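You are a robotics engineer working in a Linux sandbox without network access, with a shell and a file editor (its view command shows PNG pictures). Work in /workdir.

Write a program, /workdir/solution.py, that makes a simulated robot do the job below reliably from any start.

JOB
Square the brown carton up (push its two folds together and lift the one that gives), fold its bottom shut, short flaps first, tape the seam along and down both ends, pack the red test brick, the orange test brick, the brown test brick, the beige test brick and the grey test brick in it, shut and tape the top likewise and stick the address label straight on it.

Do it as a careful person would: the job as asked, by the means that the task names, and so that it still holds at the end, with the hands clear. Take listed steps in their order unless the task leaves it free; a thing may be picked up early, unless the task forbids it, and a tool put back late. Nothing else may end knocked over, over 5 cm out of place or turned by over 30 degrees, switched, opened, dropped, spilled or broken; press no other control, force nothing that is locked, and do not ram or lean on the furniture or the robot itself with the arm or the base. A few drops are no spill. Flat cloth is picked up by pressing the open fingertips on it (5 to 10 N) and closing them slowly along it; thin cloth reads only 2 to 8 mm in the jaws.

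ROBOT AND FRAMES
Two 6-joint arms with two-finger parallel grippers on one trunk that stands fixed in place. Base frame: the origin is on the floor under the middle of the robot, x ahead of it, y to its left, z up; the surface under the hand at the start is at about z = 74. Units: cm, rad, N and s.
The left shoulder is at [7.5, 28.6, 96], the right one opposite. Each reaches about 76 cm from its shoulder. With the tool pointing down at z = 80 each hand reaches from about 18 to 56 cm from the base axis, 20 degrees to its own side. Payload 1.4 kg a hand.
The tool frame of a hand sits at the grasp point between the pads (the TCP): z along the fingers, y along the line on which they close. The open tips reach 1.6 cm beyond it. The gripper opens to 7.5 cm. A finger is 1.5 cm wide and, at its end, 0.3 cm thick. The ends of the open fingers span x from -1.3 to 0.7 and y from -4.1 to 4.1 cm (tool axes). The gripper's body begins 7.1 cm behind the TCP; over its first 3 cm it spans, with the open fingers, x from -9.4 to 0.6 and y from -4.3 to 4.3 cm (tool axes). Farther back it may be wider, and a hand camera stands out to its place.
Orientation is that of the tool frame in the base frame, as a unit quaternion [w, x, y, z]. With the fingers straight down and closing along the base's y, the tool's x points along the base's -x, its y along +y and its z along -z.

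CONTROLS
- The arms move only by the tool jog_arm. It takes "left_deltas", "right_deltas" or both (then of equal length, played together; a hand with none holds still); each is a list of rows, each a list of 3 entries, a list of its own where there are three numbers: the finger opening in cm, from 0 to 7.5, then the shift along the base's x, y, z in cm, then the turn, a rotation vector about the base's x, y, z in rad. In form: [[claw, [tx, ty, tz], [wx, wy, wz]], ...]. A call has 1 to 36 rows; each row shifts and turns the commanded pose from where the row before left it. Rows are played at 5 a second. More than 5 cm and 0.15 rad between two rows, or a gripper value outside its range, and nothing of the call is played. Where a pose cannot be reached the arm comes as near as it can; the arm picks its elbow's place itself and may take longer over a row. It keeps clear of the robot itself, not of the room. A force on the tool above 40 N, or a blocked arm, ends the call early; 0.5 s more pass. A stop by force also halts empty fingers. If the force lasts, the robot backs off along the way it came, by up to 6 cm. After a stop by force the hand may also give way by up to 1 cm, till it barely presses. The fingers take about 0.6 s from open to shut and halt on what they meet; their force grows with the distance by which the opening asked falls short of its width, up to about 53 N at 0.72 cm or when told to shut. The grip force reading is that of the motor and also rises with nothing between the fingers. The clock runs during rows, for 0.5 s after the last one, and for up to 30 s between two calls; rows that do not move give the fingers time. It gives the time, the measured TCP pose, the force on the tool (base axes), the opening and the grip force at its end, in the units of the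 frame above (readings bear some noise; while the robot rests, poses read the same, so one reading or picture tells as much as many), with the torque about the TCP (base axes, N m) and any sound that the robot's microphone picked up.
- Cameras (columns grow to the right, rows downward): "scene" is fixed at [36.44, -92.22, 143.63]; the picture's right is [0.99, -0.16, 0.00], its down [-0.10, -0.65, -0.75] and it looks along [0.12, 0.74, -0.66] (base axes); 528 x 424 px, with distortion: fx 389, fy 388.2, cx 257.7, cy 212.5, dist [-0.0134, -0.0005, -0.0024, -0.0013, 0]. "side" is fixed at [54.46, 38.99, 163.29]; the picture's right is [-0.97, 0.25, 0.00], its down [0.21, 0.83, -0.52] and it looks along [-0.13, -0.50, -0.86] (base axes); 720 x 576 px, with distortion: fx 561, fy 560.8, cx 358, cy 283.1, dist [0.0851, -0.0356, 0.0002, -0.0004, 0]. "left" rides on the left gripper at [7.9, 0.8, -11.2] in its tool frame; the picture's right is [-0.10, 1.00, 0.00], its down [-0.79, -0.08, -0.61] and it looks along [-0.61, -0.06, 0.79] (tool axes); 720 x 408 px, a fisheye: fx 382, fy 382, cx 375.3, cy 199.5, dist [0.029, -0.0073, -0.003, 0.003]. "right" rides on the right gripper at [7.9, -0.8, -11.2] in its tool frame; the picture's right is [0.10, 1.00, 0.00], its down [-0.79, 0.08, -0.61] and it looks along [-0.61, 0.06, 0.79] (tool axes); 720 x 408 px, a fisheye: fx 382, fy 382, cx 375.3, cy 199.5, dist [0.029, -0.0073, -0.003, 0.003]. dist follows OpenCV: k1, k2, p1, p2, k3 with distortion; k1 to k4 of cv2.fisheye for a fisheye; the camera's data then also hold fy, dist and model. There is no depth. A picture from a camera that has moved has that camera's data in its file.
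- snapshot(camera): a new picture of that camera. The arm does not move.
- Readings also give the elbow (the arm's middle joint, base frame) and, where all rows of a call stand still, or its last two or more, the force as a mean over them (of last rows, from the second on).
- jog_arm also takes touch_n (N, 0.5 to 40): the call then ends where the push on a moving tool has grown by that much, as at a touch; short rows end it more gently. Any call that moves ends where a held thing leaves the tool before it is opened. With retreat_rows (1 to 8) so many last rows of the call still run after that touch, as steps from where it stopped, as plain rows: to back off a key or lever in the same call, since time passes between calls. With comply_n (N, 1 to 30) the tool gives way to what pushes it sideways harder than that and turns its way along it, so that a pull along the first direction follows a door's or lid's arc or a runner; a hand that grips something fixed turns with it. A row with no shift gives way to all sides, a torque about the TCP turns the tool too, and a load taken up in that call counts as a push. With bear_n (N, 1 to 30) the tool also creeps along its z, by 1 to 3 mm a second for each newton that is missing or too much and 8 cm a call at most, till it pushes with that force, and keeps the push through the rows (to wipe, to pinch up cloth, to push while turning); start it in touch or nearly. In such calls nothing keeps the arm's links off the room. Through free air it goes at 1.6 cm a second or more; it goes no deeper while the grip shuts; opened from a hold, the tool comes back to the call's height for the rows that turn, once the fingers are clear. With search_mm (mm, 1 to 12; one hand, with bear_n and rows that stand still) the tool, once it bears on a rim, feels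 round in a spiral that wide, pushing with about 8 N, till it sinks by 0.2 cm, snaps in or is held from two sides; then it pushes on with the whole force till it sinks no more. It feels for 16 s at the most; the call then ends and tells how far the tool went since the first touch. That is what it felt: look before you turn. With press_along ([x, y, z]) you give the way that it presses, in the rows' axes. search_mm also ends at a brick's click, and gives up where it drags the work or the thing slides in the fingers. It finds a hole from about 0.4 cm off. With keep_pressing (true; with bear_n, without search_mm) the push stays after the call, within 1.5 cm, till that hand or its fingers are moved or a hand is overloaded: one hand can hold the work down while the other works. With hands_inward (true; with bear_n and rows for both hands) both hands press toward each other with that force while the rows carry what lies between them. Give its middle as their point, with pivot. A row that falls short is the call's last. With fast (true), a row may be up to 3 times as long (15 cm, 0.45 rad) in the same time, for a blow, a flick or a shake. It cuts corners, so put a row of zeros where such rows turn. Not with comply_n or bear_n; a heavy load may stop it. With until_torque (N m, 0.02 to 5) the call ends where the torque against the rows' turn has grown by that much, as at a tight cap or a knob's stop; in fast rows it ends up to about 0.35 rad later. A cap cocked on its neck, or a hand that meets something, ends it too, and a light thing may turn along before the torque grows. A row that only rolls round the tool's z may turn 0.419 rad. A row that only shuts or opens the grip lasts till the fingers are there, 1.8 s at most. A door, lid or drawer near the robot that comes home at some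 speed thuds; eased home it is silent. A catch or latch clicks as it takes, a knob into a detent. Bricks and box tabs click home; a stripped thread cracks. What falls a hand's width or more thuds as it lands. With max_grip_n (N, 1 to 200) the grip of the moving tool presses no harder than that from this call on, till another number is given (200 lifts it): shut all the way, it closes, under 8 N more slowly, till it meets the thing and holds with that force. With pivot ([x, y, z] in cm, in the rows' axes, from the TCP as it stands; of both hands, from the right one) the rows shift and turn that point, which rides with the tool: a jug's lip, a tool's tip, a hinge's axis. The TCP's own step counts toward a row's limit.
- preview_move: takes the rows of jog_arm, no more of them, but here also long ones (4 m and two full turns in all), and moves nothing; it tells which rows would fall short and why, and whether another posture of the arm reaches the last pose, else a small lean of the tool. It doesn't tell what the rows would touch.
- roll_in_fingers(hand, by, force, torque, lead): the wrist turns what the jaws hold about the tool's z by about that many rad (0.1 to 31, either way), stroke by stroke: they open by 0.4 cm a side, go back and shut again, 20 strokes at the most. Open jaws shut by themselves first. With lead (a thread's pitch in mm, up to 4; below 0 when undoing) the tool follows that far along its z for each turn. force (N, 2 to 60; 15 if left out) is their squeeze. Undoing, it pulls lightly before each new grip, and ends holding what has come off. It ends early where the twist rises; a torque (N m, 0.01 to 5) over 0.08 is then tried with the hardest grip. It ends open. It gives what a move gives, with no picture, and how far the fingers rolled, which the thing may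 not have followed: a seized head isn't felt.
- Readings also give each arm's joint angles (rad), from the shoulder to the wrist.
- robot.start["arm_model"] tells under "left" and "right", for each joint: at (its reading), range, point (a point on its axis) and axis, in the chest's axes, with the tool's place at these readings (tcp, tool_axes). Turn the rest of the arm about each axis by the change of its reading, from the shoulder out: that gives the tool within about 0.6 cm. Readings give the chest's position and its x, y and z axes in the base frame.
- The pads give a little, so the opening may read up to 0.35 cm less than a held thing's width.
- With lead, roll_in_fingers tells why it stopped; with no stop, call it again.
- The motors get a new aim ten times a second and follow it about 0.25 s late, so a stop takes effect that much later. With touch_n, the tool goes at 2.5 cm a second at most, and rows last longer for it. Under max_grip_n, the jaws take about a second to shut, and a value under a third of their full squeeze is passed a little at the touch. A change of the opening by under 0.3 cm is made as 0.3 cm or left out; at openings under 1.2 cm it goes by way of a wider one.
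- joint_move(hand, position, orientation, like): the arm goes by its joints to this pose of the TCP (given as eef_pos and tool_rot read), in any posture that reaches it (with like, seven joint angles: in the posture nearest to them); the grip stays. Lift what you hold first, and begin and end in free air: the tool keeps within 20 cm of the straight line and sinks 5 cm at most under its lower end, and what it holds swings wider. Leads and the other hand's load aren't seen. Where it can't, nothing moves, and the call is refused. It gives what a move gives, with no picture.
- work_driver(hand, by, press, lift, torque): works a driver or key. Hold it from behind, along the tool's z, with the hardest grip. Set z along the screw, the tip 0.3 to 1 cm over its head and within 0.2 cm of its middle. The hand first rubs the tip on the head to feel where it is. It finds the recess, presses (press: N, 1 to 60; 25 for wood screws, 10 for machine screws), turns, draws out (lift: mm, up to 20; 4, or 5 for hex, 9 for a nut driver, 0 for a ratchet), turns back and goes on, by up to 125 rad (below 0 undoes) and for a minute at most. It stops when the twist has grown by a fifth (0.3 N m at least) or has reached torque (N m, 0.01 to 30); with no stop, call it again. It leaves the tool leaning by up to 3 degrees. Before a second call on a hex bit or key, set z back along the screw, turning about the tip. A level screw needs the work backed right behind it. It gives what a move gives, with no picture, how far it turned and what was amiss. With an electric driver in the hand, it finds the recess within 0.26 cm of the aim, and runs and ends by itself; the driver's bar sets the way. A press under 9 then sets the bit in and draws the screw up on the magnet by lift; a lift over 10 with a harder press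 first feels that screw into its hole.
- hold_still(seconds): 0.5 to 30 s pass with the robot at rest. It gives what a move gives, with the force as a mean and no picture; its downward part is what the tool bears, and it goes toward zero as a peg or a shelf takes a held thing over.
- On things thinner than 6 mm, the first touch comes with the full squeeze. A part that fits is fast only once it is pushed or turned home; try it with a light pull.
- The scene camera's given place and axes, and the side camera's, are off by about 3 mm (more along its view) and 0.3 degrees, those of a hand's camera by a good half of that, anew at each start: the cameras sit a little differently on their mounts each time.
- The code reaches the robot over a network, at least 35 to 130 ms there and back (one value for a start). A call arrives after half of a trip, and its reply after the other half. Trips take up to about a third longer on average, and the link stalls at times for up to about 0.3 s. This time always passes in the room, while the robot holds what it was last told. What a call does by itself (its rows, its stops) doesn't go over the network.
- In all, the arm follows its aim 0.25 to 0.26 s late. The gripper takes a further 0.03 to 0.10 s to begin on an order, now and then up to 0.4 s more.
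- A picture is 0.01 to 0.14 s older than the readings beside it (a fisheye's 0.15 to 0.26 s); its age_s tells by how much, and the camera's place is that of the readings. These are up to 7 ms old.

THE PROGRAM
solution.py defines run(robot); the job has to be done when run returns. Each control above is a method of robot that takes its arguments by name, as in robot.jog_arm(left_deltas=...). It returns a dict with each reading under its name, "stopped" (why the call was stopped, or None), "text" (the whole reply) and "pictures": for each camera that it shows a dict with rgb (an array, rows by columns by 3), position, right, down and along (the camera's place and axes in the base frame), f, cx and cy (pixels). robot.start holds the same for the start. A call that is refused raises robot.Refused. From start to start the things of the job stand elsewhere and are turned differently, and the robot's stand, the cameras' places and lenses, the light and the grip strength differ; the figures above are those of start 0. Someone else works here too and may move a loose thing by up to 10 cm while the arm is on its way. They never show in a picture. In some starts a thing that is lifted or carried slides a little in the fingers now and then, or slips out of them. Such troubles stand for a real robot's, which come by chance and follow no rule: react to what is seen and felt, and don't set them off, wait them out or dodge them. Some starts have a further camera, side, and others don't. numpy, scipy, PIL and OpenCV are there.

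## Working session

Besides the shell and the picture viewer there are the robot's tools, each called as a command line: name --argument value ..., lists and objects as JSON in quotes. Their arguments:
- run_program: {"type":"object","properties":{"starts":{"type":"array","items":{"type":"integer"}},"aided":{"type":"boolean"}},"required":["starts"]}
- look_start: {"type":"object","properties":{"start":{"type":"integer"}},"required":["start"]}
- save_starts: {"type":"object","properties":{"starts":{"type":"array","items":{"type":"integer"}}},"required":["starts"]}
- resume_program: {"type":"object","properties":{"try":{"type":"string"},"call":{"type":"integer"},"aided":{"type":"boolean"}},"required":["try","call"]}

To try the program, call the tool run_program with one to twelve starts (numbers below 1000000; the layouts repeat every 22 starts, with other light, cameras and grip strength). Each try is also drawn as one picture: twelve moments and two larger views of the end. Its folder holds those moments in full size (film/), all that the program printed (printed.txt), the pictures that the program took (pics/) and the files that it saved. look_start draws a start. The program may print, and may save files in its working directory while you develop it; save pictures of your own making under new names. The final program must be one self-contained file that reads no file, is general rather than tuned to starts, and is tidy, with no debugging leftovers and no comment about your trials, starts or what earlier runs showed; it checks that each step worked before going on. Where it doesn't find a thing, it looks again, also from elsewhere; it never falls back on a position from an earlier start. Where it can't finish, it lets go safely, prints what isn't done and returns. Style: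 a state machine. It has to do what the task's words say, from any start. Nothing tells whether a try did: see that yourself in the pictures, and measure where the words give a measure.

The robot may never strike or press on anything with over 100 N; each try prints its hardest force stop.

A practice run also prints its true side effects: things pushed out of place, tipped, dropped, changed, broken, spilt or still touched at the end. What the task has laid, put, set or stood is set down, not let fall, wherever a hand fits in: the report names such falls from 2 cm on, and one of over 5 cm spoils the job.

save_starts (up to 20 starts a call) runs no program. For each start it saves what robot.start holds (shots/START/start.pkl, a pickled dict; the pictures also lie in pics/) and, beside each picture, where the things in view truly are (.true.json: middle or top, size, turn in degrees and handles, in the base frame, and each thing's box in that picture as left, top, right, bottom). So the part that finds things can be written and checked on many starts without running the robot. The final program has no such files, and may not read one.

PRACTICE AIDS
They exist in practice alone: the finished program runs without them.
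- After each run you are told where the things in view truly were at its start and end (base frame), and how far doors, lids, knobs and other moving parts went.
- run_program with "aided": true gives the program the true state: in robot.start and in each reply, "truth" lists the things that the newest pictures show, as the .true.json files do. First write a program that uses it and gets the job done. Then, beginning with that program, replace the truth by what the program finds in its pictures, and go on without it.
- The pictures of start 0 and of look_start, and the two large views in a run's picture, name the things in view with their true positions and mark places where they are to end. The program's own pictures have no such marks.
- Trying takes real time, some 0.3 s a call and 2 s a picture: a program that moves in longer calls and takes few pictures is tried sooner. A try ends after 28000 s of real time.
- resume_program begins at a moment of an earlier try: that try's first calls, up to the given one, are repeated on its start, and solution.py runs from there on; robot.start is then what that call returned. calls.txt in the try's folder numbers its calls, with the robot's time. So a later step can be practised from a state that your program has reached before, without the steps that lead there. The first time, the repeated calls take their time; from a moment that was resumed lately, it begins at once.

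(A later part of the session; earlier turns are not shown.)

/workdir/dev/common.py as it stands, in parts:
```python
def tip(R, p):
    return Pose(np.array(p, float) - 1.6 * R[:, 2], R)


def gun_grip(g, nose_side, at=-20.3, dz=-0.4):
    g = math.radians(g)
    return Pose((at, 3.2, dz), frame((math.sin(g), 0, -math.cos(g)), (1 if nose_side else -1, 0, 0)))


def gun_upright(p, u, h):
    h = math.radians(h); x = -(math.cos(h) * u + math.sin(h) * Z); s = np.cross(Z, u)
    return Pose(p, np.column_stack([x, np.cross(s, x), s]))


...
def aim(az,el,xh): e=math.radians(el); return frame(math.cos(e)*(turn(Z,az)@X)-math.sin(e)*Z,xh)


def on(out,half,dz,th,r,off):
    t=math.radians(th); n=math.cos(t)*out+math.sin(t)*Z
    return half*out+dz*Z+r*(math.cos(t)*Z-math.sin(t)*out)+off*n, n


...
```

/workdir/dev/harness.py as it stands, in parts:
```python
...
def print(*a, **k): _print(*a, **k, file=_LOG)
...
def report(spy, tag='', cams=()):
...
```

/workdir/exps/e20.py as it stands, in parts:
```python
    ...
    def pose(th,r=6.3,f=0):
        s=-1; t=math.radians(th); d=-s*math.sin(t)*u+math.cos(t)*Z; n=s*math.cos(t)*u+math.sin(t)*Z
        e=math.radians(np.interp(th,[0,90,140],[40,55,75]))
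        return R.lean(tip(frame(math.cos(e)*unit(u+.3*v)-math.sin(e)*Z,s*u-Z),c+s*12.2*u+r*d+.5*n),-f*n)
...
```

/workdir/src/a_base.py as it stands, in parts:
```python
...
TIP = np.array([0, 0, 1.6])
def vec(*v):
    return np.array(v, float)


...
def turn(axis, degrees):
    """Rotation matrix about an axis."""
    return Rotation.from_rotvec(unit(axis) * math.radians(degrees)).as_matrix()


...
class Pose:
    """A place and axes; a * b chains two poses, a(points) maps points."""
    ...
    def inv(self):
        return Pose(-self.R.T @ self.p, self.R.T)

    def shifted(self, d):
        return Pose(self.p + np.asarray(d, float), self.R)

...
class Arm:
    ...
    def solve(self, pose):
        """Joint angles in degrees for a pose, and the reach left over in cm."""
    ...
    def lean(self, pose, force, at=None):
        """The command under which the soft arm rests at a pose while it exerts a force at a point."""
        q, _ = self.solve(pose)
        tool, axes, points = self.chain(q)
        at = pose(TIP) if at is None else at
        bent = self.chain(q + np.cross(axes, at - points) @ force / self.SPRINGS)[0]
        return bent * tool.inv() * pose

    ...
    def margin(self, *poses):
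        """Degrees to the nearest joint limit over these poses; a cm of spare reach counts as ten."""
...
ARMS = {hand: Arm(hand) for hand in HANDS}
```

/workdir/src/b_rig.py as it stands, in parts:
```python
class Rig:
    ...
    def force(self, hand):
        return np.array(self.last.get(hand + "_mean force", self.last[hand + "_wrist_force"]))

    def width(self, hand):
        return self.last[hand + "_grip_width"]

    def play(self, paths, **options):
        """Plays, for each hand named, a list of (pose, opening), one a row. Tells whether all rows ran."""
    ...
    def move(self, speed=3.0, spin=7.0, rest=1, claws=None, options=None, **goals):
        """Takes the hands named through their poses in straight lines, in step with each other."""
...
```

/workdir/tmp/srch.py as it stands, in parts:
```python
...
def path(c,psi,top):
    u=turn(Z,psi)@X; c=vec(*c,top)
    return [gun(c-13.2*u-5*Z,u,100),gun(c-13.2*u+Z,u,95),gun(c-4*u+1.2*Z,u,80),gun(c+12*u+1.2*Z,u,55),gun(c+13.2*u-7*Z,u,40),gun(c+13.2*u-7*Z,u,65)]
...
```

```bash
cd /workdir; cat dev/harness.py dev/crop.py dev/coll.py; cat exps/e12.py exps/e15.py exps/e20.py exps/e21.py; dev/o
```

```text
# ---------------------------------------------------------------- dev harness
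import pickle as _pk, os as _os, glob as _glob, time as _time, sys as _sys
np.set_printoptions(precision=2, suppress=True, linewidth=200)
_LOG = open('log.txt', 'w', buffering=1)
_print = print
def print(*a, **k): _print(*a, **k, file=_LOG)
_STD = ('time:', 'left_', 'right_', 'chest ', 'right joints', 'left joints', 'taken')


class Spy:
    def __init__(self, robot):
        self._r = robot; self.start = robot.start; self.Refused = robot.Refused; self.n = 0; self.truth = robot.start.get('truth'); self.verbose = True; self.hist = []; self.rig = None; self.extra = {}

    def __getattr__(self, name):
        f = getattr(self._r, name)

        def call(**kw):
            self.flush()
            r = f(**kw)
            self.n += 1
            if r.get('truth') is not None: self.truth = r['truth']
            self.pending = self.n
            if name not in ('snapshot', 'preview_move'):
                notes = [l for l in r['text'].split('\n') if l.strip() and not l.startswith(_STD)]
                if self.verbose or notes or r['stopped']:
                    hs = [h for h in HANDS if h + '_deltas' in kw or kw.get('hand') == h] or HANDS
                    print('#%d t%.0f %s' % (self.n, r['time'], name[:3]), ' | '.join('%s p%s F%s w%.2f' % (h[0], np.round(r[h + '_eef_pos'], 1), np.round(r.get(h + '_mean force', r[h + '_wrist_force']), 0), r[h + '_grip_width']) for h in hs), ' // '.join(notes).replace('the force on the tool changed by as much as was asked','TOUCH').replace("; the commanded pose now lies on the row's line, as far along as the tool got",' (aim on line)')[:400])
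            elif name == 'preview_move':
                print('#%d preview' % self.n, r['text'][:500])
            return r
        return call

    pending = None

    def flush(self):
        if self.pending and self.rig is not None:
            n = self.pending; self.pending = None
            self.saved[n] = _pk.dumps(dict(aim={h: (self.rig.aim[h].p, self.rig.aim[h].R) for h in HANDS}, claw=self.rig.claw, extra=self.extra, last={k: v for k, v in self.rig.last.items() if k not in ('pictures', 'truth', 'arm_model')}))

    def dump(self):
        self.flush()
        _pk.dump((self.model, self.saved), open('ckpt.pkl', 'wb'))


def boot(robot):
    spy = Spy(robot); spy.saved = {}
    if RESUME:
        spy.model, saved = _pk.load(open(_glob.glob('/workdir/runs/%03d_*/ckpt.pkl' % RESUME[0])[0], 'rb'))
        spy.n = RESUME[1]; spy.saved = {k: v for k, v in saved.items() if k <= spy.n}
        st = _pk.loads(saved[spy.n]); spy.extra = st['extra']
        rig = Rig(spy); rig.aim = {h: Pose(*st['aim'][h]) for h in HANDS}; rig.claw = st['claw']
        if 'left_eef_pos' not in rig.last: rig.last = st['last']
    else:
        spy.model = {k: robot.start[k] for k in ('arm_model', 'chest position')}
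        rig = Rig(spy)
    spy.rig = rig
    return spy, rig


def T(spy, name):
    th = spy.truth['things'] if isinstance(spy.truth, dict) else spy.truth
    return [t for t in th if t['name'] == name]


def report(spy, tag='', cams=()):
    seen = {}
    for c in cams:
        spy.snapshot(camera=c)
        for t in (spy.truth['things'] if isinstance(spy.truth, dict) else spy.truth or []): seen[t['name']] = t
    if not cams:
        for t in (spy.truth['things'] if isinstance(spy.truth, dict) else spy.truth or []): seen[t['name']] = t
    out = []
    for n, t in sorted(seen.items()):
        if 'now' in t: out.append('%s %.0f' % (''.join(w[0] if w != 'back' else 'k' for w in n.split()[2:]), t['now']))
    for n in ('brown carton', 'red tape gun'):
        if n in seen: t = seen[n]; out.append('%s %s yaw %s tilt %s' % (n[-6:], t['centre'], t.get('yaw'), t.get('tilt')))
    print('   TRUE', tag, '; '.join(out))
    return seen


def run(robot):
    spy, rig = boot(robot)
    try:
        experiment(spy, rig)
    finally:
        spy.dump()
#!/usr/bin/env python3
# usage: crop.py x,y,z halfsize_cm cols tile_px files...   (crops each picture about a 3D point)
import sys; sys.path.insert(0,'/workdir/dev')
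from cam import *
import os
P=np.array([float(v) for v in sys.argv[1].split(',')]); half=float(sys.argv[2]); cols=int(sys.argv[3]); W=int(sys.argv[4]); tiles=[]
for f in sys.argv[5:]:
    c=load(f); u=c.proj(P); r=half*c.K[0,0]/np.linalg.norm(P-c.p); s=W/(2*r)*(-1 if c.fish else 1)
    M=np.array([[s,0,W/2-s*u[0]],[0,s,W*.4-s*u[1]]])
    t=cv2.warpAffine(c.rgb[...,::-1].copy(),M,(W,int(W*.8)),flags=cv2.INTER_CUBIC)
    cv2.putText(t,os.path.basename(f)[:-4],(3,12),0,.45,(0,255,255)); tiles.append(t)
while len(tiles)%cols: tiles.append(np.zeros_like(tiles[0]))
cv2.imwrite('/workdir/tmp/s.png',np.vstack([np.hstack(tiles[i:i+cols]) for i in range(0,len(tiles),cols)]))
"""sphere model of the arms (exec after lib.py)"""
def hand_spheres(hand,w):
    S=[]; s=ARMS[hand].sign
    for side in (1,-1):
        for t in np.linspace(0,1,9):
            z=1.45-8.4*t; th=.3+2.45*t; r=th/2
            for x in np.linspace(.7-r,-1.3-8.1*t+r,2+int(4*t)): S.append((x,side*(w/2+r),z,r,0))
    for x in np.linspace(-7.9,-.9,4):
        for y in (-2.8,0,2.8): S.append((x,y,-8.6,1.6,1))
    for z in (-11.5,-14): S.append((-4.4,0,z,3.1,1))
    for x in np.linspace(0,7,6): S.append((x,-.1*s*x,-11.8,.7,2))
    S.append((8.6,-.8*s,-12.1,2.0,2))
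    return np.array(S)
def arm_spheres(hand,pose,w=0):
    S=hand_spheres(hand,w); S[:,:3]=pose(S[:,:3])
    q,_=ARMS[hand].solve(pose); _,ax,pt=ARMS[hand].chain(q)
    up=ax[4]*-ARMS[hand].sign
    E=[(*pt[4],3.6,3),(*(pt[4]+4*up),3.4,3),(*(pt[4]+7.5*up),3.0,3),(*pt[3],4,3),(*((pt[3]+pt[4])/2+4*up),3.4,3)]
    fore=unit(turn(ax[2],13.76)@(pt[3]-pt[2])); 
    E+=[(*(pt[3]-t*fore),3.2,4) for t in np.linspace(4,24,6)]+[(*(pt[1]+(pt[2]-pt[1])*t),3.8,4) for t in np.linspace(.2,1,6)]
    return np.vstack([S,E])
PART=['finger','body','camera','wrist','arm','gun']
def gap_ss(A,B):
    d=np.linalg.norm(A[:,None,:3]-B[None,:,:3],axis=2)-A[:,3,None]-B[None,:,3]; i,j=np.unravel_index(d.argmin(),d.shape)
    return round(float(d[i,j]),1),PART[int(A[i,4])],PART[int(B[j,4])]
def gap_box(A,pose,half,skip=()):
    A=A[~np.isin(A[:,4],skip)]; q=np.abs(pose.inv()(A[:,:3]))-half
    d=np.linalg.norm(np.maximum(q,0),axis=1)+np.minimum(q.max(1),0)-A[:,3]; return round(float(d.min()),1),PART[int(A[d.argmin(),4])]
def carton(box,near=0,far=0,left=0,right=0,height=18.7):
    P={}
    for n,out,half,dz,L,th in (('near',-X,8.7,0,12,near),('far',X,8.7,0,12,far),('left',Y,12.2,-.4,7.9,left),('right',-Y,12.2,-.4,7.9,right)):
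        t=math.radians(th); d=math.cos(t)*Z-math.sin(t)*out; a=np.cross(Z,out)
        P[n]=(box*Pose(half*out+dz*Z+4.3*d,np.column_stack([d,a,np.cross(d,a)])),vec(4.3,L,.18))
        P[n+' wall']=(box*Pose(half*out-height/2*Z,np.column_stack([Z,a,np.cross(Z,a)])),vec(height/2,L+.4,.18))
    P['table']=(Pose((70,0,64)),vec(46,100,10))
    return P
def gap_parts(A,P,skip=()): return min(((*gap_box(A,p,h,skip),n) for n,(p,h) in P.items()))
def gun_spheres(G):
    S=[(0,0,z,1.2,5) for z in (-1.5,0,1.5)]+[(x,3.2,0,1.5,5) for x in np.linspace(-28,-17,6)]
    S+=[(-10.5+3*math.cos(a),6.1+3*math.sin(a),0,2.5,5) for a in np.linspace(0,6.28,9)]+[(-1.4,2.4,z,.5,5) for z in (-2,0,2)]+[(x,.5-.1*x,-2.7,.8,5) for x in np.linspace(-16,-1,8)]
    S=np.array(S); S[:,:3]=G(S[:,:3]); return S
def experiment(spy, rig):
    t=T(spy,'brown carton')[0]; u=-(turn(Z,t['yaw'])@X); v=np.cross(u,Z); c=vec(*t['centre'][:2],74.35)
    A=c+12*u; C=c-12*u
    L,Rr=ARMS['left'],ARMS['right']
    RR=frame(0.25*u+0.3*v-Z,-v); RR=frame(RR[:,2],np.cross(unit(u+0.25*Z),RR[:,2]))
    print(RR)
    def left(p,f,tilt=.45): return L.lean(tip(frame(-tilt*u+0.2*v-Z,-v),p),f)
    def hook(p,f):
        P=tip(RR,p+3.75*RR[:,1]); return Rr.lean(P,f,p)
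    def B(th,s=0): return C-s*u+17*(-math.cos(math.radians(th))*u+math.sin(math.radians(th))*Z)-1.2*Z
    a=A-.35*Z; b=B(0)+.85*Z; O=np.zeros(3)
    rig.move(left=[left(a+2*u+16*Z,O),left(a+1.5*u+2*Z,O)],right=[hook(b-2*u+16*Z,O),hook(b-2*u+2*Z,O)],claws={'left':0,'right':7.5})
    rig.move(left=left(a+1.5*u,-6*Z),right=hook(b-2*u,-6*Z),speed=.7,rest=2)
    report(spy,'down',['side','right'])
    rig.move(left=left(a,-5*Z-6*u),right=hook(b,-3*Z+6*u),speed=.7,rest=2)
    rig.move(left=left(a,-6*Z-14*u),right=hook(b,-1*Z+14*u),speed=.7,rest=2); report(spy,'14N')
    rig.move(left=left(a,-7*Z-24*u),right=hook(b+1.5*Z,2*Z+24*u),speed=.7,rest=2); report(spy,'24N')
    for th,f in ((12,24),(20,18),(30,10),(45,7),(60,6),(70,6)):
        rig.move(left=left(a,-6*Z-f*u),right=hook(B(th),f*u+2*Z*(th<40)),speed=1,rest=2); report(spy,'th %d'%th)
    report(spy,'open',['side'])
    rig.move(left=[left(a-s*u,-3*Z-7*u,.45+s*.05) for s in (5,10,15)],right=[hook(B(70,s),4*u) for s in (5,10,15)],speed=1,rest=2); report(spy,'shifted',['side'])
    for th,dn in ((80,6),(95,10)):
        rig.move(left=left(a-15*u,-3*Z-5*u,1.2),right=hook(B(th,15),4*u-dn*Z),speed=1,rest=2); report(spy,'th %d'%th)
    rig.move(left=[left(a-12*u+1*Z,O,1.2),left(a-2*u+14*Z,O,1.2),left(a+10*u+22*Z,O,.6)]); report(spy,'left away',['side'])
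    for th,dn in ((110,8),(125,7),(140,6),(150,6),(156,6)):
        rig.move(right=hook(B(th,15),2*u-dn*Z),speed=1,rest=2); report(spy,'th %d'%th)
    report(spy,'over',['side'])
    for th in (140,120,105,90,80):
        rig.move(right=hook(B(th,15),O),speed=1,rest=2); report(spy,'back %d'%th)
    rig.move(right=hook(B(80,15)-2*u+5*Z,O)); report(spy,'free',['side'])
    rig.move(right=rig.aim['right'],rest=30); report(spy,'6s later')
def experiment(spy, rig):
    spy.verbose=False
    for k in range(4):
        rig.last=spy.hold_still(seconds=10); report(spy,'wait t=%.0f'%rig.last['time'])
    seen=report(spy,'start',['side']); t=seen['brown carton']; u=-(turn(Z,t['yaw'])@X); v=np.cross(u,Z); c=vec(*t['centre'][:2],82.85)
    th=math.radians(seen['brown carton right wall']['now']); c=c-17*math.cos(th)*u+(17*math.sin(th)-17)*Z
    P=pinch(c,u,0,2,-15); ins=P.shifted(-1.6*Z)
    pre=ins.shifted(-5*v)
    rig.move(right=[Pose(pre.p+10*Z,rig.aim['right'].towards(pre,.6).R),pre],claws={'right':7.5}); rig.settle(right=pre)
    rig.move(right=rig.aim['right'].shifted(5*v),speed=1.5)
    rig.move(right=rig.aim['right'].shifted(1*Z),speed=.7,claws={'right':0},rest=3); report(spy,'pinched')
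    W=vec(44,-26,87.65); uw=Y; E=W-8.85*X-13.65*Z
    spy.verbose=True
    for k,ang,bend,dz in ((.3,20,-10,2),(.7,40,-8,2.5),(1,55,-7,2),(1,57,-5,-1),(1,68,2,-1),(1,80,10,-1),(1,90,16,-1)):
        uu=unit(u+(uw-u)*k); vv=np.cross(uu,Z); E0=vec(*c[:2],74)+13.65*v
        cc=E0+(E-E0)*k+turn(uu,ang)@(-13.65*vv+8.85*Z)+dz*Z
        P=pinch(cc,uu,ang,2,bend); print(ARMS['right'].margin(P))
        rig.move(right=P,speed=1.5,rest=2); report(spy,'ang %d'%ang,['side'] if ang in (57,90) else [])
    rig.move(right=rig.aim['right'].shifted(1*X+1*Z),claws={'right':7.5},speed=.7,rest=3); report(spy,'open')
    rig.move(right=[rig.aim['right'].shifted(5*Z-2*X).turned(turn(Y,-15)),Pose((30,-46,110),frame(X-Z,-Z))]); seen=report(spy,'away',['side','scene'])
    for k in range(3):
        rig.last=spy.hold_still(seconds=10); report(spy,'wait t=%.0f'%rig.last['time'])
def experiment(spy, rig):
    spy.verbose=False
    c=vec(41.7,-25.1,92.3); u=turn(Z,87)@X; v=np.cross(u,Z); R=ARMS['right']
    RL=frame(unit(-u+.3*v)*.88-.47*Z,u-Z)
    hold=ARMS['left'].lean(tip(RL,c+7.5*u-2.5*v),-4*Z)
    def pose(th,r=6.3,f=0):
        s=-1; t=math.radians(th); d=-s*math.sin(t)*u+math.cos(t)*Z; n=s*math.cos(t)*u+math.sin(t)*Z
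        e=math.radians(np.interp(th,[0,90,140],[40,55,75]))
        return R.lean(tip(frame(math.cos(e)*unit(u+.3*v)-math.sin(e)*Z,s*u-Z),c+s*12.2*u+r*d+.5*n),-f*n)
    rig.move(left=[tip(RL,c+9*u-2.5*v+7*Z),hold],speed=1.5)
    for top,wait in ((150,1),(150,20),(150,60)):
        rig.move(right=[pose(60),pose(90,f=3),pose(120,f=4),pose(top,f=4)],speed=1,rest=2); report(spy,'over',['side'] if wait==1 else []); print('  F',rig.force('right').round())
        for k in range(max(1,wait//20)): rig.last=spy.hold_still(seconds=min(wait,20))
        rig.move(right=[pose(t) for t in (120,90,50)],speed=1.5,rest=2); report(spy,'after %d s'%wait)
    for k in range(2): rig.last=spy.hold_still(seconds=15); report(spy,'waiting')
def experiment(spy, rig):
    spy.verbose=False
    box=Pose((41.7,-25.1,92.7),turn(Z,-3)); R=ARMS['right']; L=ARMS['left']
    def at(h,Rt,p,f=(0,0,0)): return ARMS[h].lean(box*tip(Rt,p),box.R@vec(*f))
    def aim(az,el,xh): e=math.radians(el); return frame(math.cos(e)*(turn(Z,az)@X)-math.sin(e)*Z,xh)
    def on(out,half,dz,th,r,off):
        t=math.radians(th); n=math.cos(t)*out+math.sin(t)*Z
        return half*out+dz*Z+r*(math.cos(t)*Z-math.sin(t)*out)+off*n, n
    RP=aim(70,72,-Y)
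    def poke(s,th,f=0):
        p,n=on(s*Y,12.2,-.4,th,6.3,.5); return at('right',RP,p,-f*n)
    RL=aim(-75,28,-Z)
    rig.move(left=at('left',RL,(0,16,9)),right=[rig.aim['right'].shifted(3*Z)],speed=1.5)
    rig.move(right=[poke(1,30).shifted(-2*Y+Z),poke(1,40)]); report(spy,'ready',['side'])
    print([round(R.margin(poke(1,t))) for t in (40,90,150)])
    rig.move(right=[poke(1,60),poke(1,90,3),poke(1,120,4),poke(1,148,4)],speed=1,rest=2); report(spy,'over',['side'])
    rig.last=spy.hold_still(seconds=8)
    rig.move(right=[poke(1,120),poke(1,90),poke(1,60),poke(1,60).shifted(8*Z)],speed=1.5); seen=report(spy,'released')
    def near(th,off=.5,f=0):
        p,n=on(-X,8.7,0,th,6.3,off); return at('right',aim(25,np.interp(th,[0,90],[45,55]),-Z),p+2*Y,-f*n)
    def far(th,off=.5,f=0):
        p,n=on(X,8.7,0,th,6.3,off); return at('left',aim(np.interp(th,[0,90],[-100,-85]),25,-X-.3*Z),p+6*Y,-f*n)
    print([(round(R.margin(near(t))),round(L.margin(far(t)))) for t in (0,45,90)])
    rig.move(right=[near(0,3).shifted(7*Z),near(0,3)],left=[far(0,3).shifted(7*Z),far(0,3)]); rig.settle(right=near(0,3),left=far(0,3)); report(spy,'ready',['side'])
    for ths,f in (((0,15,30),3),((45,60),4),((75,90),5)):
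        rig.move(right=[near(t,f=f) for t in ths],left=[far(t,f=f) for t in ths],speed=1,rest=2); report(spy,str(ths),['side'])
    rig.last=spy.hold_still(seconds=6)
    rig.move(right=[near(60),near(30),near(30).shifted(5*Z-6*Y-4*X)],left=[far(60),far(30),far(30).shifted(4*Z+3*Y)],speed=1.5); report(spy,'released',['side'])
    RH=aim(-90,28,-Z)
    print(L.margin(at('left',RH,(0,9,0))))
    rig.move(left=at('left',RH,(0,9,8)),claws={'left':7.5},right=Pose((36,-50,100),frame(.3*X-Z,-X))); rig.settle(left=at('left',RH,(0,9,8)))
    rig.move(left=[at('left',RH,(0,9,4),(0,0,-5)),at('left',RH,(0,9,.3),(0,0,-12))],speed=1,rest=2); report(spy,'held',['side','left','scene'])
   TRUE box kbf 0; kw 92; fbf 0; lbf 92; ltf -0; lw 88; rbf 90; rw 88; carton [33.1, -23.7, 87.6] yaw -93.0 tilt 90
   TRUE ready kbf 0; kw 92; fbf 0; ftf 1; lbf 92; ltf -0; lw 88; rbf 90; carton [33.1, -23.7, 87.6] yaw -93.0 tilt 90
   TRUE pinched kbf -3; kw 92; fbf 0; ftf 1; lbf 89; ltf -0; lw 88; rbf 90; carton [32.9, -23.9, 87.7] yaw -92.0 tilt 90
   TRUE near 1 kbf 1; kw 92; fbf 15; ftf 1; lbf 89; ltf -0; lw 88; rbf 90; carton [34.5, -24.5, 87.8] yaw -91.0 tilt 91
   TRUE near 2 kbf 0; kw 92; fbf 46; ftf 0; lbf 89; lw 88; rbf 90; rw 88; carton [34.8, -24.4, 87.6] yaw -90.0 tilt 90
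   TRUE near 3 kbf -1; kw 92; fbf 90; ftf 3; lbf 90; lw 88; rbf 90; rw 88; carton [34.4, -24.4, 87.6] yaw -90.0 tilt 90
   TRUE far 56 kbf 58; kw 90; fbf 90; ftf 4; lbf 90; ltf -0; lw 90; rbf 90; carton [34.2, -24.4, 87.6] yaw -90.0 tilt 90
   TRUE opened kbf 40; kw 90; fbf 90; ftf 4; lbf 90; lw 90; rbf 90; rw 90; carton [34.1, -24.4, 87.6] yaw -90.0 tilt 90
   TRUE pressed kbf 55; kw 91; fbf 85; ftf 2; lbf 90; ltf -0; lw 89; rbf 90; carton [34.7, -24.3, 87.6] yaw -90.0 tilt 90
   TRUE held kbf 54; ktf 2; kw 92; fbf 81; lbf 90; ltf -0; lw 88; rbf 90; carton [34.7, -24.3, 87.6] yaw -89.0 tilt 90
```

View /workdir/start0/pics/000_side.png

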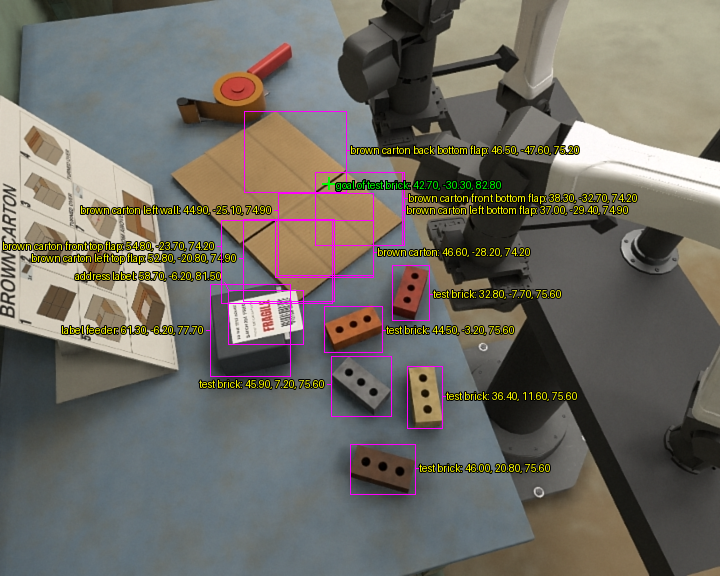

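```bash
cd /workdir; cat runs/029_start4/calls.txt | tail -22 | cut -c1-200; ls runs/029_start4/pics | tail
```

```text
95 349.2 s jog_arm
96 349.4 s snapshot
97 358.0 s hold_still
98 361.9 s jog_arm
99 362.0 s snapshot
100 365.6 s jog_arm
101 366.7 s jog_arm
102 367.7 s jog_arm
103 369.5 s jog_arm
104 369.6 s snapshot
105 371.1 s jog_arm
106 374.1 s jog_arm
107 376.2 s jog_arm
108 378.4 s jog_arm
109 378.5 s snapshot
110 382.4 s jog_arm
111 382.6 s snapshot
112 385.6 s jog_arm
113 385.7 s snapshot
114 390.1 s jog_arm
115 392.3 s jog_arm
116 392.4 s snapshot
144_side.json
144_side.png
150_side.json
150_side.png
152_side.json
152_side.png
154_side.json
154_side.png
157_side.json
157_side.png
```

```bash
cd /workdir; dev/x 29 111 <<'E'
def experiment(spy, rig):
    spy.verbose=False
    box=Pose((42.9,-24.4,92.7),turn(Z,0)); R=ARMS['right']; L=ARMS['left']
    def at(h,Rt,p,f=(0,0,0)): return ARMS[h].lean(box*tip(Rt,p),box.R@vec(*f))
    def far(th,roll,w,r=5.6,f=(0,0,0),back=0):
        p,n=on(X,8.7,0,th,r,.17); Q=turn(-Y,roll)
        return at('left',Q@aim(-90,20,-Z),p+(8+back)*Y-Q@X*max(w,.35)/2,f)
    def log(tag,cams=()):
        P=box.inv()*rig.pose('left'); A=box.inv()*rig.aim['left']; w=rig.width('left')
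        print(tag,'fingers',P((0,w/2,1.6)).round(1),P((0,-w/2,1.6)).round(1),'aim',A(TIP).round(1),'F',rig.force('left').round(),'right',(box.inv()*rig.pose('right'))(TIP).round(1)); report(spy,tag,cams)
    log('start')
    rig.play({'left':[(far(54,roll,w,6.5,f=(-1,0,-2)),w) for roll,w in zip(np.linspace(56,0,12),np.linspace(1.5,7,12))]}); log('opened',['side'])
    for th,f in ((65,5),(78,8),(90,10),(90,14)):
        w=2*(8.7-7*math.sin(math.radians(th))); rig.move(left=far(th,0,w,7,(0,0,-f)),claws={'left':w},speed=1,rest=3); log('pressed %d'%th)
    rig.move(right=[rig.aim['right'].shifted((-2,0,7)),rig.aim['right'].shifted((-7,-8,13))]); log('held',['side','scene','left'])
E
```

```text
built e26
```

resume_program --try "029_start4" --call 111 --aided true

```text
start 4: the program ran to its end; ended at 397 s after 10 calls; force stops 0; side effects: carton back bottom is still touched; picture: runs/030_start4/film.png
truly, at the start (base frame, cm): brown carton middle [47.0, -11.5, 74.2], turned -90.0 degrees; test brick middle [41.1, 32.6, 75.6], turned -29.0 degrees; brown carton inside top [42.5, -11.5, 82.8], turned -90.0 degrees; test brick middle [56.7, 25.4, 75.6], turned 179.0 degrees; test brick middle [41.7, 8.1, 75.6], turned 173.0 degrees; test brick middle [36.0, 24.0, 75.6], turned 2.0 degrees; test brick middle [38.1, 16.0, 75.6], turned 20.0 degrees; address label middle [58.5, 13.0, 81.5], turned -90.0 degrees; brown carton left bottom flap middle [38.0, -8.0, 74.9], turned to 0.0 degrees (shut 90.0, open 0.0); brown carton front bottom flap middle [37.6, -11.5, 74.2], turned to 0.0 degrees (shut 90.0, open 0.0); brown carton left wall middle [47.0, -8.0, 74.9], turned to 2.0 degrees (shut 90.0, open 0.0); brown carton back bottom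 flap middle [37.6, -28.5, 75.2], turned to 0.0 degrees (shut 90.0, open 0.0); brown carton right bottom flap middle [38.0, -32.0, 74.5], turned to -0.0 degrees (shut 90.0, open 0.0); brown carton left top flap middle [56.0, -8.0, 74.9], turned to 0.0 degrees (shut 90.0, open 0.0); brown carton back wall middle [47.0, -28.5, 75.2], turned to 178.0 degrees (shut 90.0, open 0.0); label feeder middle [61.1, 13.0, 77.7], turned -90.0 degrees
truly, at the end (base frame, cm): brown carton middle [34.9, -24.4, 87.6], turned -89.0 degrees; test brick middle [41.1, 32.6, 75.6], turned -29.0 degrees; test brick middle [56.7, 25.4, 75.6], turned 179.0 degrees; test brick middle [41.7, 8.1, 75.6], turned 173.0 degrees; test brick middle [36.0, 24.0, 75.6], turned 2.0 degrees; test brick middle [38.1, 16.0, 75.6], turned 20.0 degrees; address label middle [58.5, 13.0, 81.5], turned -90.0 degrees; brown carton left bottom flap middle [43.3, -16.7, 92.3], turned to 89.7 degrees (shut 90.0, open 0.0); brown carton left wall middle [43.4, -12.4, 87.6], turned to 87.7 degrees (shut 90.0, open 0.0); brown carton back bottom flap middle [48.7, -24.8, 95.0], turned to 57.7 degrees (shut 90.0, open 0.0); brown carton front bottom flap middle [38.4, -24.3, 95.3], turned to 53.4 degrees (shut 90.0, open 0.0); brown carton back wall middle [52.3, -24.8, 87.6], turned to 92.3 degrees (shut 90.0, open 0.0); brown carton left top flap middle [43.4, -12.4, 78.7], turned to -0.0 degrees (shut 90.0, open 0.0); brown carton right bottom flap middle [43.9, -32.4, 92.3], turned to 90.0 degrees (shut 90.0, open 0.0); brown carton back top flap middle [52.1, -24.8, 78.3], turned to 2.8 degrees (shut 90.0, open 0.0); brown carton front top flap middle [35.0, -24.4, 78.3], turned to 0.8 degrees (shut 90.0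, open 0.0)
truly, parts that move: brown carton left bottom flap turns from 90 (shut) to 0 (open) degrees: 0 at the start, 0 to 92 on the way, 89.7 at the end; brown carton front bottom flap turns from 90 (shut) to 0 (open) degrees: 0 at the start, 0 to 90.3 on the way, 53.4 at the end; brown carton left wall turns from 90 (shut) to 0 (open) degrees: 2 at the start, 2 to 90.3 on the way, 87.7 at the end; brown carton back bottom flap turns from 90 (shut) to 0 (open) degrees: 0 at the start, -3.4 to 70 on the way, 57.7 at the end; brown carton right bottom flap turns from 90 (shut) to 0 (open) degrees: -0 at the start, -0 to 90 on the way, 90 at the end; brown carton left top flap turns from 90 (shut) to 0 (open) degrees: 0 at the start, 0 to 0 on the way, -0 at the end; brown carton back wall turns from 90 (shut) to 0 (open) degrees: 178 at the start, 89.7 to 178 on the way, 92.3 at the end; brown carton right wall turns from 90 (shut) to 0 (open) degrees: 87.7 at the start, 87.7 to 90.2 on the way, 90.1 at the end
```

```bash
cd /workdir; dev/o; d=$(dev/l); ls $d/pics/*.png | tail -4; python3 dev/crop.py 43,-20,94 18 2 500 $(ls $d/pics/*.png | tail -4)
```

```text
start fingers [5.  8.9 3.2] [4.8 8.9 2.9] aim [2.9 8.5 0.6] F [ 5. -1.  3.] right [-4.1  3.8  0.9]
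   TRUE start kbf 58; kw 90; fbf 90; ftf 4; lbf 90; ltf -0; lw 90; rbf 90; carton [34.2, -24.4, 87.6] yaw -90.0 tilt 90
opened fingers [5.8 8.8 4.5] [-1.2  8.3  4. ] aim [-1.   8.3  2. ] F [-2.  4.  0.] right [-4.2  3.8  0.9]
   TRUE opened kbf 40; kw 90; fbf 90; ftf 5; lbf 90; lw 90; rbf 90; rw 90; carton [34.1, -24.4, 87.6] yaw -90.0 tilt 90
pressed 65 fingers [4.8 8.7 4.3] [0.1 8.4 3.9] aim [-0.9  9.4 -1.3] F [3. 1. 7.] right [-4.3  3.8  0.9]
   TRUE pressed 65 kbf 49; kw 90; fbf 90; ftf 6; lbf 90; lw 90; rbf 90; rw 90; carton [34.0, -24.4, 87.6] yaw -90.0 tilt 90
pressed 78 fingers [3.9 8.7 2.8] [0.2 8.4 2.5] aim [-1.8 10.4 -5.3] F [ 1.  2. 10.] right [-4.3  3.8  0.9]
   TRUE pressed 78 kbf 68; kw 90; fbf 90; ftf 6; lbf 90; ltf -0; lw 90; rbf 90; carton [34.0, -24.4, 87.6] yaw -90.0 tilt 90
pressed 90 fingers [4.  8.5 2.5] [0.4 8.3 2.2] aim [-2.6 11.2 -8.3] F [-1.  5. 13.] right [-4.   3.8  0.9]
   TRUE pressed 90 kbf 70; kw 90; fbf 90; ftf 4; lbf 90; ltf -0; lw 90; rbf 90; carton [34.3, -24.4, 87.6] yaw -90.0 tilt 90
pressed 90 fingers [5.  8.1 4.1] [1.6 7.9 3.5] aim [3.3 8.  3.8] F [ 0.  4. 16.] right [-3.3  3.8  1.6]
   TRUE pressed 90 kbf 58; kw 92; fbf 84; ftf 1; lbf 90; ltf -0; lw 88; rbf 90; carton [35.0, -24.4, 87.6] yaw -89.0 tilt 90
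held fingers [5.  8.1 4.1] [1.6 7.9 3.5] aim [3.3 8.  3.8] F [-1.  1. -1.] right [-10.9  -4.1  13.5]
   TRUE held kbf 58; ktf 3; kw 92; fbf 53; lbf 90; ltf -0; lw 88; rbf 90; carton [34.9, -24.4, 87.6] yaw -89.0 tilt 90
/workdir/runs/030_start4//pics/155_side.png
/workdir/runs/030_start4//pics/161_side.png
/workdir/runs/030_start4//pics/162_scene.png
/workdir/runs/030_start4//pics/163_left.png
```

View /workdir/tmp/s.png

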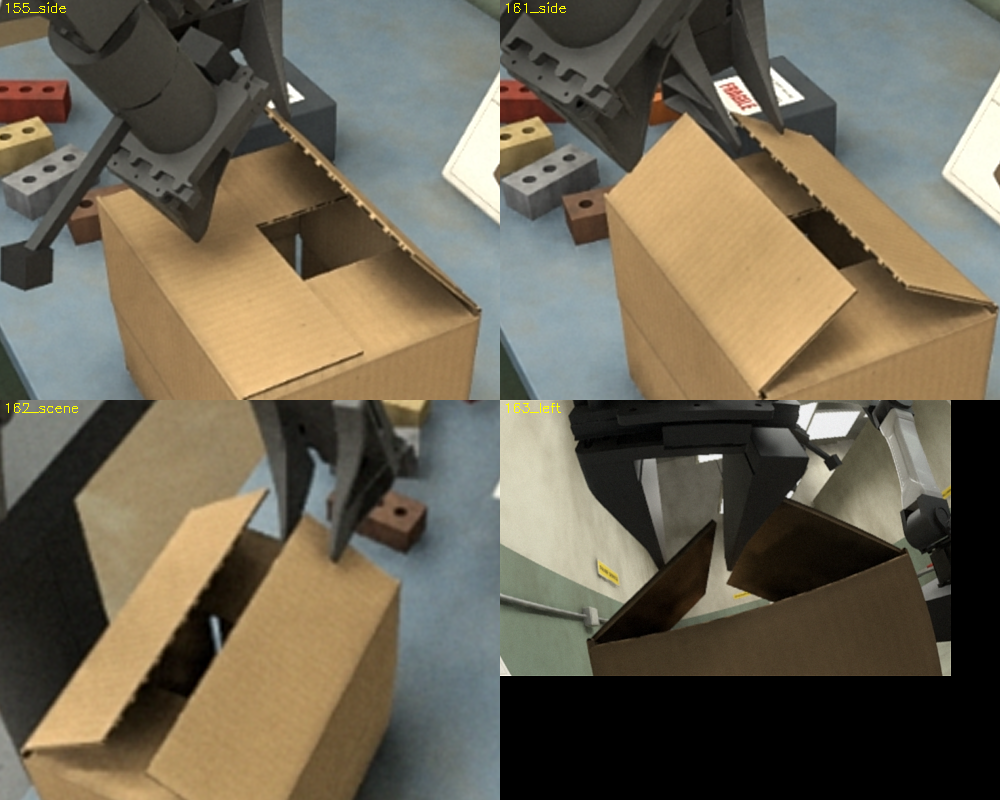

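```bash
cd /workdir; grep '^#' $(dev/l)/log.txt | cut -c1-420;  grep '^#' runs/029_start4/log.txt | cut -c1-420
```

```text
#112 t386 jog l p[ 45.  -14.4  97.5] F[-2.  4.  0.] w7.09 stops so far: 2, the hardest at 40 N
#114 t388 jog l p[ 45.2 -14.4  97.4] F[3. 1. 7.] w4.70 stops so far: 2, the hardest at 40 N
#115 t390 jog l p[ 44.8 -14.3  95.9] F[ 1.  2. 10.] w3.74 stops so far: 2, the hardest at 40 N
#116 t392 jog l p[ 45.  -14.5  95.5] F[-1.  5. 13.] w3.61 stops so far: 2, the hardest at 40 N
#117 t395 jog l p[ 46.  -14.9  96.9] F[ 0.  4. 16.] w3.46 stops so far: 3, the hardest at 40 N // stopped in row 7 (left hand): the arm was blocked (hand on something outside); the commanded pose is now the measured one
#118 t397 jog r p[ 31.1 -28.8 107.5] F[ 0.  3. -4.] w0.00 stops so far: 3, the hardest at 40 N
#100 t366 jog l p[51.1 -8.3 99.3] F[ 0. -0.  1.] w7.50 | r p[ 28.4 -20.6 100.8] F[2. 2. 4.] w0.00 stops so far: 2, the hardest at 40 N
#101 t367 jog l p[51.4 -8.2 99.2] F[-3.  1.  0.] w7.50 | r p[ 28.9 -21.3 100.8] F[1. 1. 1.] w0.00 stops so far: 2, the hardest at 40 N
#102 t368 jog l p[51.4 -8.1 98.9] F[ 1. -0.  2.] w7.50 stops so far: 2, the hardest at 40 N
#103 t370 jog l p[ 51.2 -14.8  99.1] F[-13.   7.  -4.] w7.50 stops so far: 2, the hardest at 40 N
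#105 t371 jog l p[ 50.9 -14.7  98.1] F[-6.  5. -0.] w0.28 stops so far: 2, the hardest at 40 N
#106 t374 jog l p[ 51.8 -15.   98.2] F[ 7. -1.  1.] w0.28 | r p[ 34.7 -21.4  99.6] F[-10.  -0.   0.] w0.00 stops so far: 2, the hardest at 40 N
#107 t376 jog l p[ 52.  -14.8  98.2] F[-3.  3. -0.] w0.28 | r p[ 37.3 -21.3  98. ] F[-8. -0.  5.] w0.00 stops so far: 2, the hardest at 40 N
#108 t378 jog l p[ 51.8 -14.7  98.2] F[ 6. -3.  3.] w0.28 | r p[ 38.1 -20.9  95. ] F[ 1. -1. 10.] w0.00 stops so far: 2, the hardest at 40 N
#110 t382 jog l p[ 47.3 -13.9  96. ] F[ 5. -1.  3.] w0.28 stops so far: 2, the hardest at 40 N
#112 t386 jog l p[ 45.1 -14.3  97.4] F[-2.  4. -1.] w7.50 stops so far: 2, the hardest at 40 N
#114 t390 jog l p[ 45.2 -15.   96.1] F[-0.  2. 13.] w7.50 stops so far: 3, the hardest at 40 N // stopped in row 16 (left hand): the arm was blocked (hand on something outside); the commanded pose is now the measured one
#115 t392 jog r p[ 33.6 -27.8 108.5] F[ 0.  1. -3.] w0.00 stops so far: 3, the hardest at 40 N
```

```bash
cd /workdir
sed -i "s#sed 's/stops so far.\*//'#sed -E 's/stops so far: [0-9]+, the hardest at [0-9]+ N( .. )?//'#" dev/o; cat dev/o; cat dev/lib.py; cat > tmp/k.py <<'E'
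import sys; sys.path.insert(0,'dev')
exec(open('dev/lib.py').read()); exec(open('dev/common.py').read())
box=Pose((43,-24.4,92.7))
L=ARMS['left']
for az in (-90,-75):
  for el in (20,35,45,55,65,75):
    P=box*tip(aim(az,el,-Z),(0,8,0)); Q=L.lean(P,-14*Z); print(az,el,(Q(TIP)-P(TIP)).round(1),round(L.margin(P)),round(L.margin(Q)),round(L.margin(box*tip(aim(az,el,-Z),(8.7,8,6)))),L.solve(P)[0].round())
E
python3 tmp/k.py
```

```text
#!/bin/bash
# print the latest log, trimmed
cd /workdir; cat $(dev/l)/log.txt | sed -E 's/stops so far: [0-9]+, the hardest at [0-9]+ N( .. )?//' | grep -v '^#[0-9]* t[0-9]* \(jog\|hol\) .* $' | cut -c1-${1:-220}
import sys,pickle,glob,json
sys.path.insert(0,'/workdir/dev')
for _f in sorted(glob.glob('/workdir/src/*.py')): exec(open(_f).read())
np.set_printoptions(precision=2, suppress=True, linewidth=200)
def scatter(x,y,c=None,title='',size=(300,400)):
    H,W=size; im=np.full((H,W,3),255,np.uint8); x=np.array(x); y=np.array(y)
    x0,x1,y0,y1=min(x.min(),0),max(x.max(),0),min(y.min(),0),max(y.max(),0)
    f=lambda a,b:(int(15+(a-x0)/(x1-x0+1e-9)*(W-30)),int(H-15-(b-y0)/(y1-y0+1e-9)*(H-40)))
    cv2.line(im,f(x0,0),f(x1,0),(180,180,180)); cv2.line(im,f(0,y0),f(0,y1),(180,180,180))
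    for i in range(len(x)): cv2.circle(im,f(x[i],y[i]),2,(0,0,220) if c is not None and c[i] else (200,0,0),-1)
    cv2.putText(im,'%s x %.1f..%.1f y %.1f..%.1f'%(title,x0,x1,y0,y1),(4,14),0,.45,(0,0,0)); cv2.rectangle(im,(0,0),(W-1,H-1),(0,0,0)); return im
-90 20 [ -4.    4.9 -11.5] 42 47 17 [ 40.  39.  88.  -7.  44. -22.]
-90 35 [ -3.7   5.4 -10.2] 51 52 -33 [ 43.  43.  68.  25.  53. -32.]
-90 45 [-3.1  5.  -9.1] 21 26 -66 [ 45.  52.  47.  46.  60. -36.]
-90 55 [-2.7  4.4 -8.3] -14 -14 -99 [ 47.  67.  14.  72.  67. -37.]
-90 65 [-2.9  4.3 -8.2] -49 -48 -131 [ 49.  67.  14.  80.  74. -38.]
-90 75 [-3.   3.9 -8.1] -83 -82 -162 [ 51.  68.  14.  87.  81. -38.]
-75 20 [ -5.3   6.  -13. ] 59 61 52 [ 44.  33.  99. -19.  61. -12.]
-75 35 [ -4.8   6.3 -11.1] 64 63 -2 [ 46.  37.  80.  12.  66. -18.]
-75 45 [-4.1  5.7 -9.7] 43 44 -41 [ 47.  44.  61.  33.  71. -21.]
-75 55 [-3.1  4.4 -8.3] 2 3 -81 [ 48.  62.  23.  63.  75. -22.]
-75 65 [-3.   4.2 -8.1] -40 -39 -120 [ 50.  67.  14.  77.  80. -23.]
-75 75 [-3.   3.9 -8.1] -80 -79 -158 [ 51.  68.  14.  85.  84. -23.]
```

```bash
cd /workdir; cat > tmp/k.py <<'E'
import sys; sys.path.insert(0,'dev')
exec(open('dev/lib.py').read()); exec(open('dev/common.py').read())
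R=ARMS['right']
for yaw in (0,15):
  box=Pose((43.4,-24.4,92.7),turn(Z,yaw)); u=box.R[:,1]
  for g in (0,15,30):
    B=gun_grip(g,True,at=-19.3)
    print('yaw',yaw,'tilt',g)
    for s,z in ((-13.5,-5),(-13,1),(0,1.3),(13,1),(13.5,-5)):
        print('  ',s,z,[(h,round(R.margin(gun_upright(box((0,s,z)),u,h)*B))) for h in (0,15,30,45,60,75,90,105,120)])
E
python3 tmp/k.py; ls runs | tail -32; cat exps/e10.py
```

```text
yaw 0 tilt 0
   -13.5 -5 [(0, -16), (15, 2), (30, 17), (45, 19), (60, 22), (75, 26), (90, 30), (105, 33), (120, 36)]
   -13 1 [(0, 3), (15, 21), (30, 25), (45, 30), (60, 34), (75, 38), (90, 41), (105, 43), (120, 42)]
   0 1.3 [(0, 16), (15, 29), (30, 39), (45, 42), (60, 42), (75, 41), (90, 38), (105, 35), (120, 31)]
   13 1 [(0, 25), (15, 26), (30, 27), (45, 31), (60, 35), (75, 42), (90, 45), (105, 37), (120, 28)]
   13.5 -5 [(0, 24), (15, 25), (30, 27), (45, 30), (60, 35), (75, 42), (90, 34), (105, 26), (120, 18)]
yaw 0 tilt 15
   -13.5 -5 [(0, -8), (15, 18), (30, 28), (45, 31), (60, 36), (75, 40), (90, 45), (105, 47), (120, 35)]
   -13 1 [(0, 8), (15, 32), (30, 37), (45, 43), (60, 49), (75, 54), (90, 58), (105, 48), (120, 36)]
   0 1.3 [(0, 17), (15, 20), (30, 25), (45, 33), (60, 46), (75, 58), (90, 55), (105, 51), (120, 46)]
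   13 1 [(0, 9), (15, 11), (30, 16), (45, 22), (60, 30), (75, 41), (90, 55), (105, 52), (120, 41)]
   13.5 -5 [(0, 9), (15, 11), (30, 15), (45, 22), (60, 30), (75, 41), (90, 49), (105, 39), (120, 29)]
yaw 0 tilt 30
   -13.5 -5 [(0, 1), (15, 20), (30, 30), (45, 44), (60, 52), (75, 57), (90, 62), (105, 50), (120, 35)]
   -13 1 [(0, 14), (15, 19), (30, 29), (45, 44), (60, 63), (75, 57), (90, 53), (105, 50), (120, 36)]
   0 1.3 [(0, 3), (15, 8), (30, 17), (45, 28), (60, 43), (75, 52), (90, 54), (105, 58), (120, 50)]
   13 1 [(0, -100), (15, -44), (30, -12), (45, 17), (60, 32), (75, 43), (90, 52), (105, 61), (120, 57)]
   13.5 -5 [(0, -106), (15, -36), (30, 6), (45, 21), (60, 32), (75, 45), (90, 61), (105, 55), (120, 43)]
yaw 15 tilt 0
   -13.5 -5 [(0, -27), (15, -3), (30, 12), (45, 18), (60, 25), (75, 33), (90, 41), (105, 36), (120, 31)]
   -13 1 [(0, -2), (15, 13), (30, 20), (45, 28), (60, 37), (75, 44), (90, 44), (105, 37), (120, 32)]
   0 1.3 [(0, 7), (15, 25), (30, 29), (45, 32), (60, 36), (75, 39), (90, 40), (105, 41), (120, 40)]
   13 1 [(0, 19), (15, 30), (30, 36), (45, 41), (60, 44), (75, 42), (90, 39), (105, 34), (120, 29)]
   13.5 -5 [(0, 9), (15, 18), (30, 27), (45, 36), (60, 35), (75, 31), (90, 27), (105, 23), (120, 18)]
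yaw 15 tilt 15
   -13.5 -5 [(0, -19), (15, 12), (30, 20), (45, 28), (60, 37), (75, 46), (90, 47), (105, 36), (120, 27)]
   -13 1 [(0, 1), (15, 21), (30, 29), (45, 40), (60, 50), (75, 59), (90, 48), (105, 36), (120, 27)]
   0 1.3 [(0, 12), (15, 30), (30, 37), (45, 46), (60, 51), (75, 55), (90, 57), (105, 53), (120, 40)]
   13 1 [(0, 15), (15, 17), (30, 22), (45, 30), (60, 41), (75, 56), (90, 55), (105, 50), (120, 44)]
   13.5 -5 [(0, 15), (15, 17), (30, 22), (45, 30), (60, 41), (75, 47), (90, 42), (105, 37), (120, 32)]
yaw 15 tilt 30
   -13.5 -5 [(0, -10), (15, 26), (30, 32), (45, 41), (60, 51), (75, 62), (90, 55), (105, 41), (120, 30)]
   -13 1 [(0, 6), (15, 32), (30, 42), (45, 53), (60, 65), (75, 57), (90, 49), (105, 41), (120, 30)]
   0 1.3 [(0, 12), (15, 16), (30, 26), (45, 39), (60, 57), (75, 56), (90, 54), (105, 53), (120, 38)]
   13 1 [(0, 1), (15, 7), (30, 16), (45, 26), (60, 40), (75, 51), (90, 55), (105, 60), (120, 55)]
   13.5 -5 [(0, 0), (15, 7), (30, 15), (45, 26), (60, 39), (75, 56), (90, 59), (105, 53), (120, 48)]
003_start4
004_start4
005_start4
006_start4
007_start4
008_start4
009_start4
010_start4
011_start4
012_start4
013_start4
014_start4
015_start4
016_start4
017_start4
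018_start4
019_start4
020_start4
021_start4
022_start4
023_start4
024_start4
025_start4
026_start4
027_start4
028_start4
029_start4
030_start4
def experiment(spy, rig):
    B=gun_grip(15,True,at=-19.3)
    RL=frame([0.35,-0.5,-1],[-0.45,1,0])
    rig.move(left=[tip(RL,[37,-4,84]),tip(RL,[37,-4,73.5])],claws={'left':6.5},speed=2)
    rig.move(right=rig.aim['right'].shifted([0,0,20]))
    def P(y,z,h,x=50): return gun_upright(vec(x,y,z),Y,h)*B
    def now():
        g=rig.pose('right')*B.inv(); return g.p
    rig.move(right=P(-37,83,80),spin=5); rig.settle(right=P(-37,83,80))
    print('roller read',now()); report(spy,'upright',['left','right']); show(spy,'red tape gun')
    rig.move(right=rig.aim['right'].shifted([0,0,-5.5]),speed=1,rest=3); print('roller read',now())
    rig.move(right=rig.aim['right'].shifted([0,0,-2.5]),speed=1,rest=3); print('roller read',now())
    report(spy,'pressed',['left']); show(spy,'red tape gun')
    for i in range(3):
        rig.move(right=rig.aim['right'].shifted([0,6,0]),speed=.6,rest=3); print('roller read',now())
        report(spy,'pulled',['left'])
    report(spy,'end',['side','scene'])
    rig.move(right=rig.aim['right'].shifted([0,3,8]),speed=.6,rest=3); print('roller read',now())
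    report(spy,'lifted',['left','side'])
```

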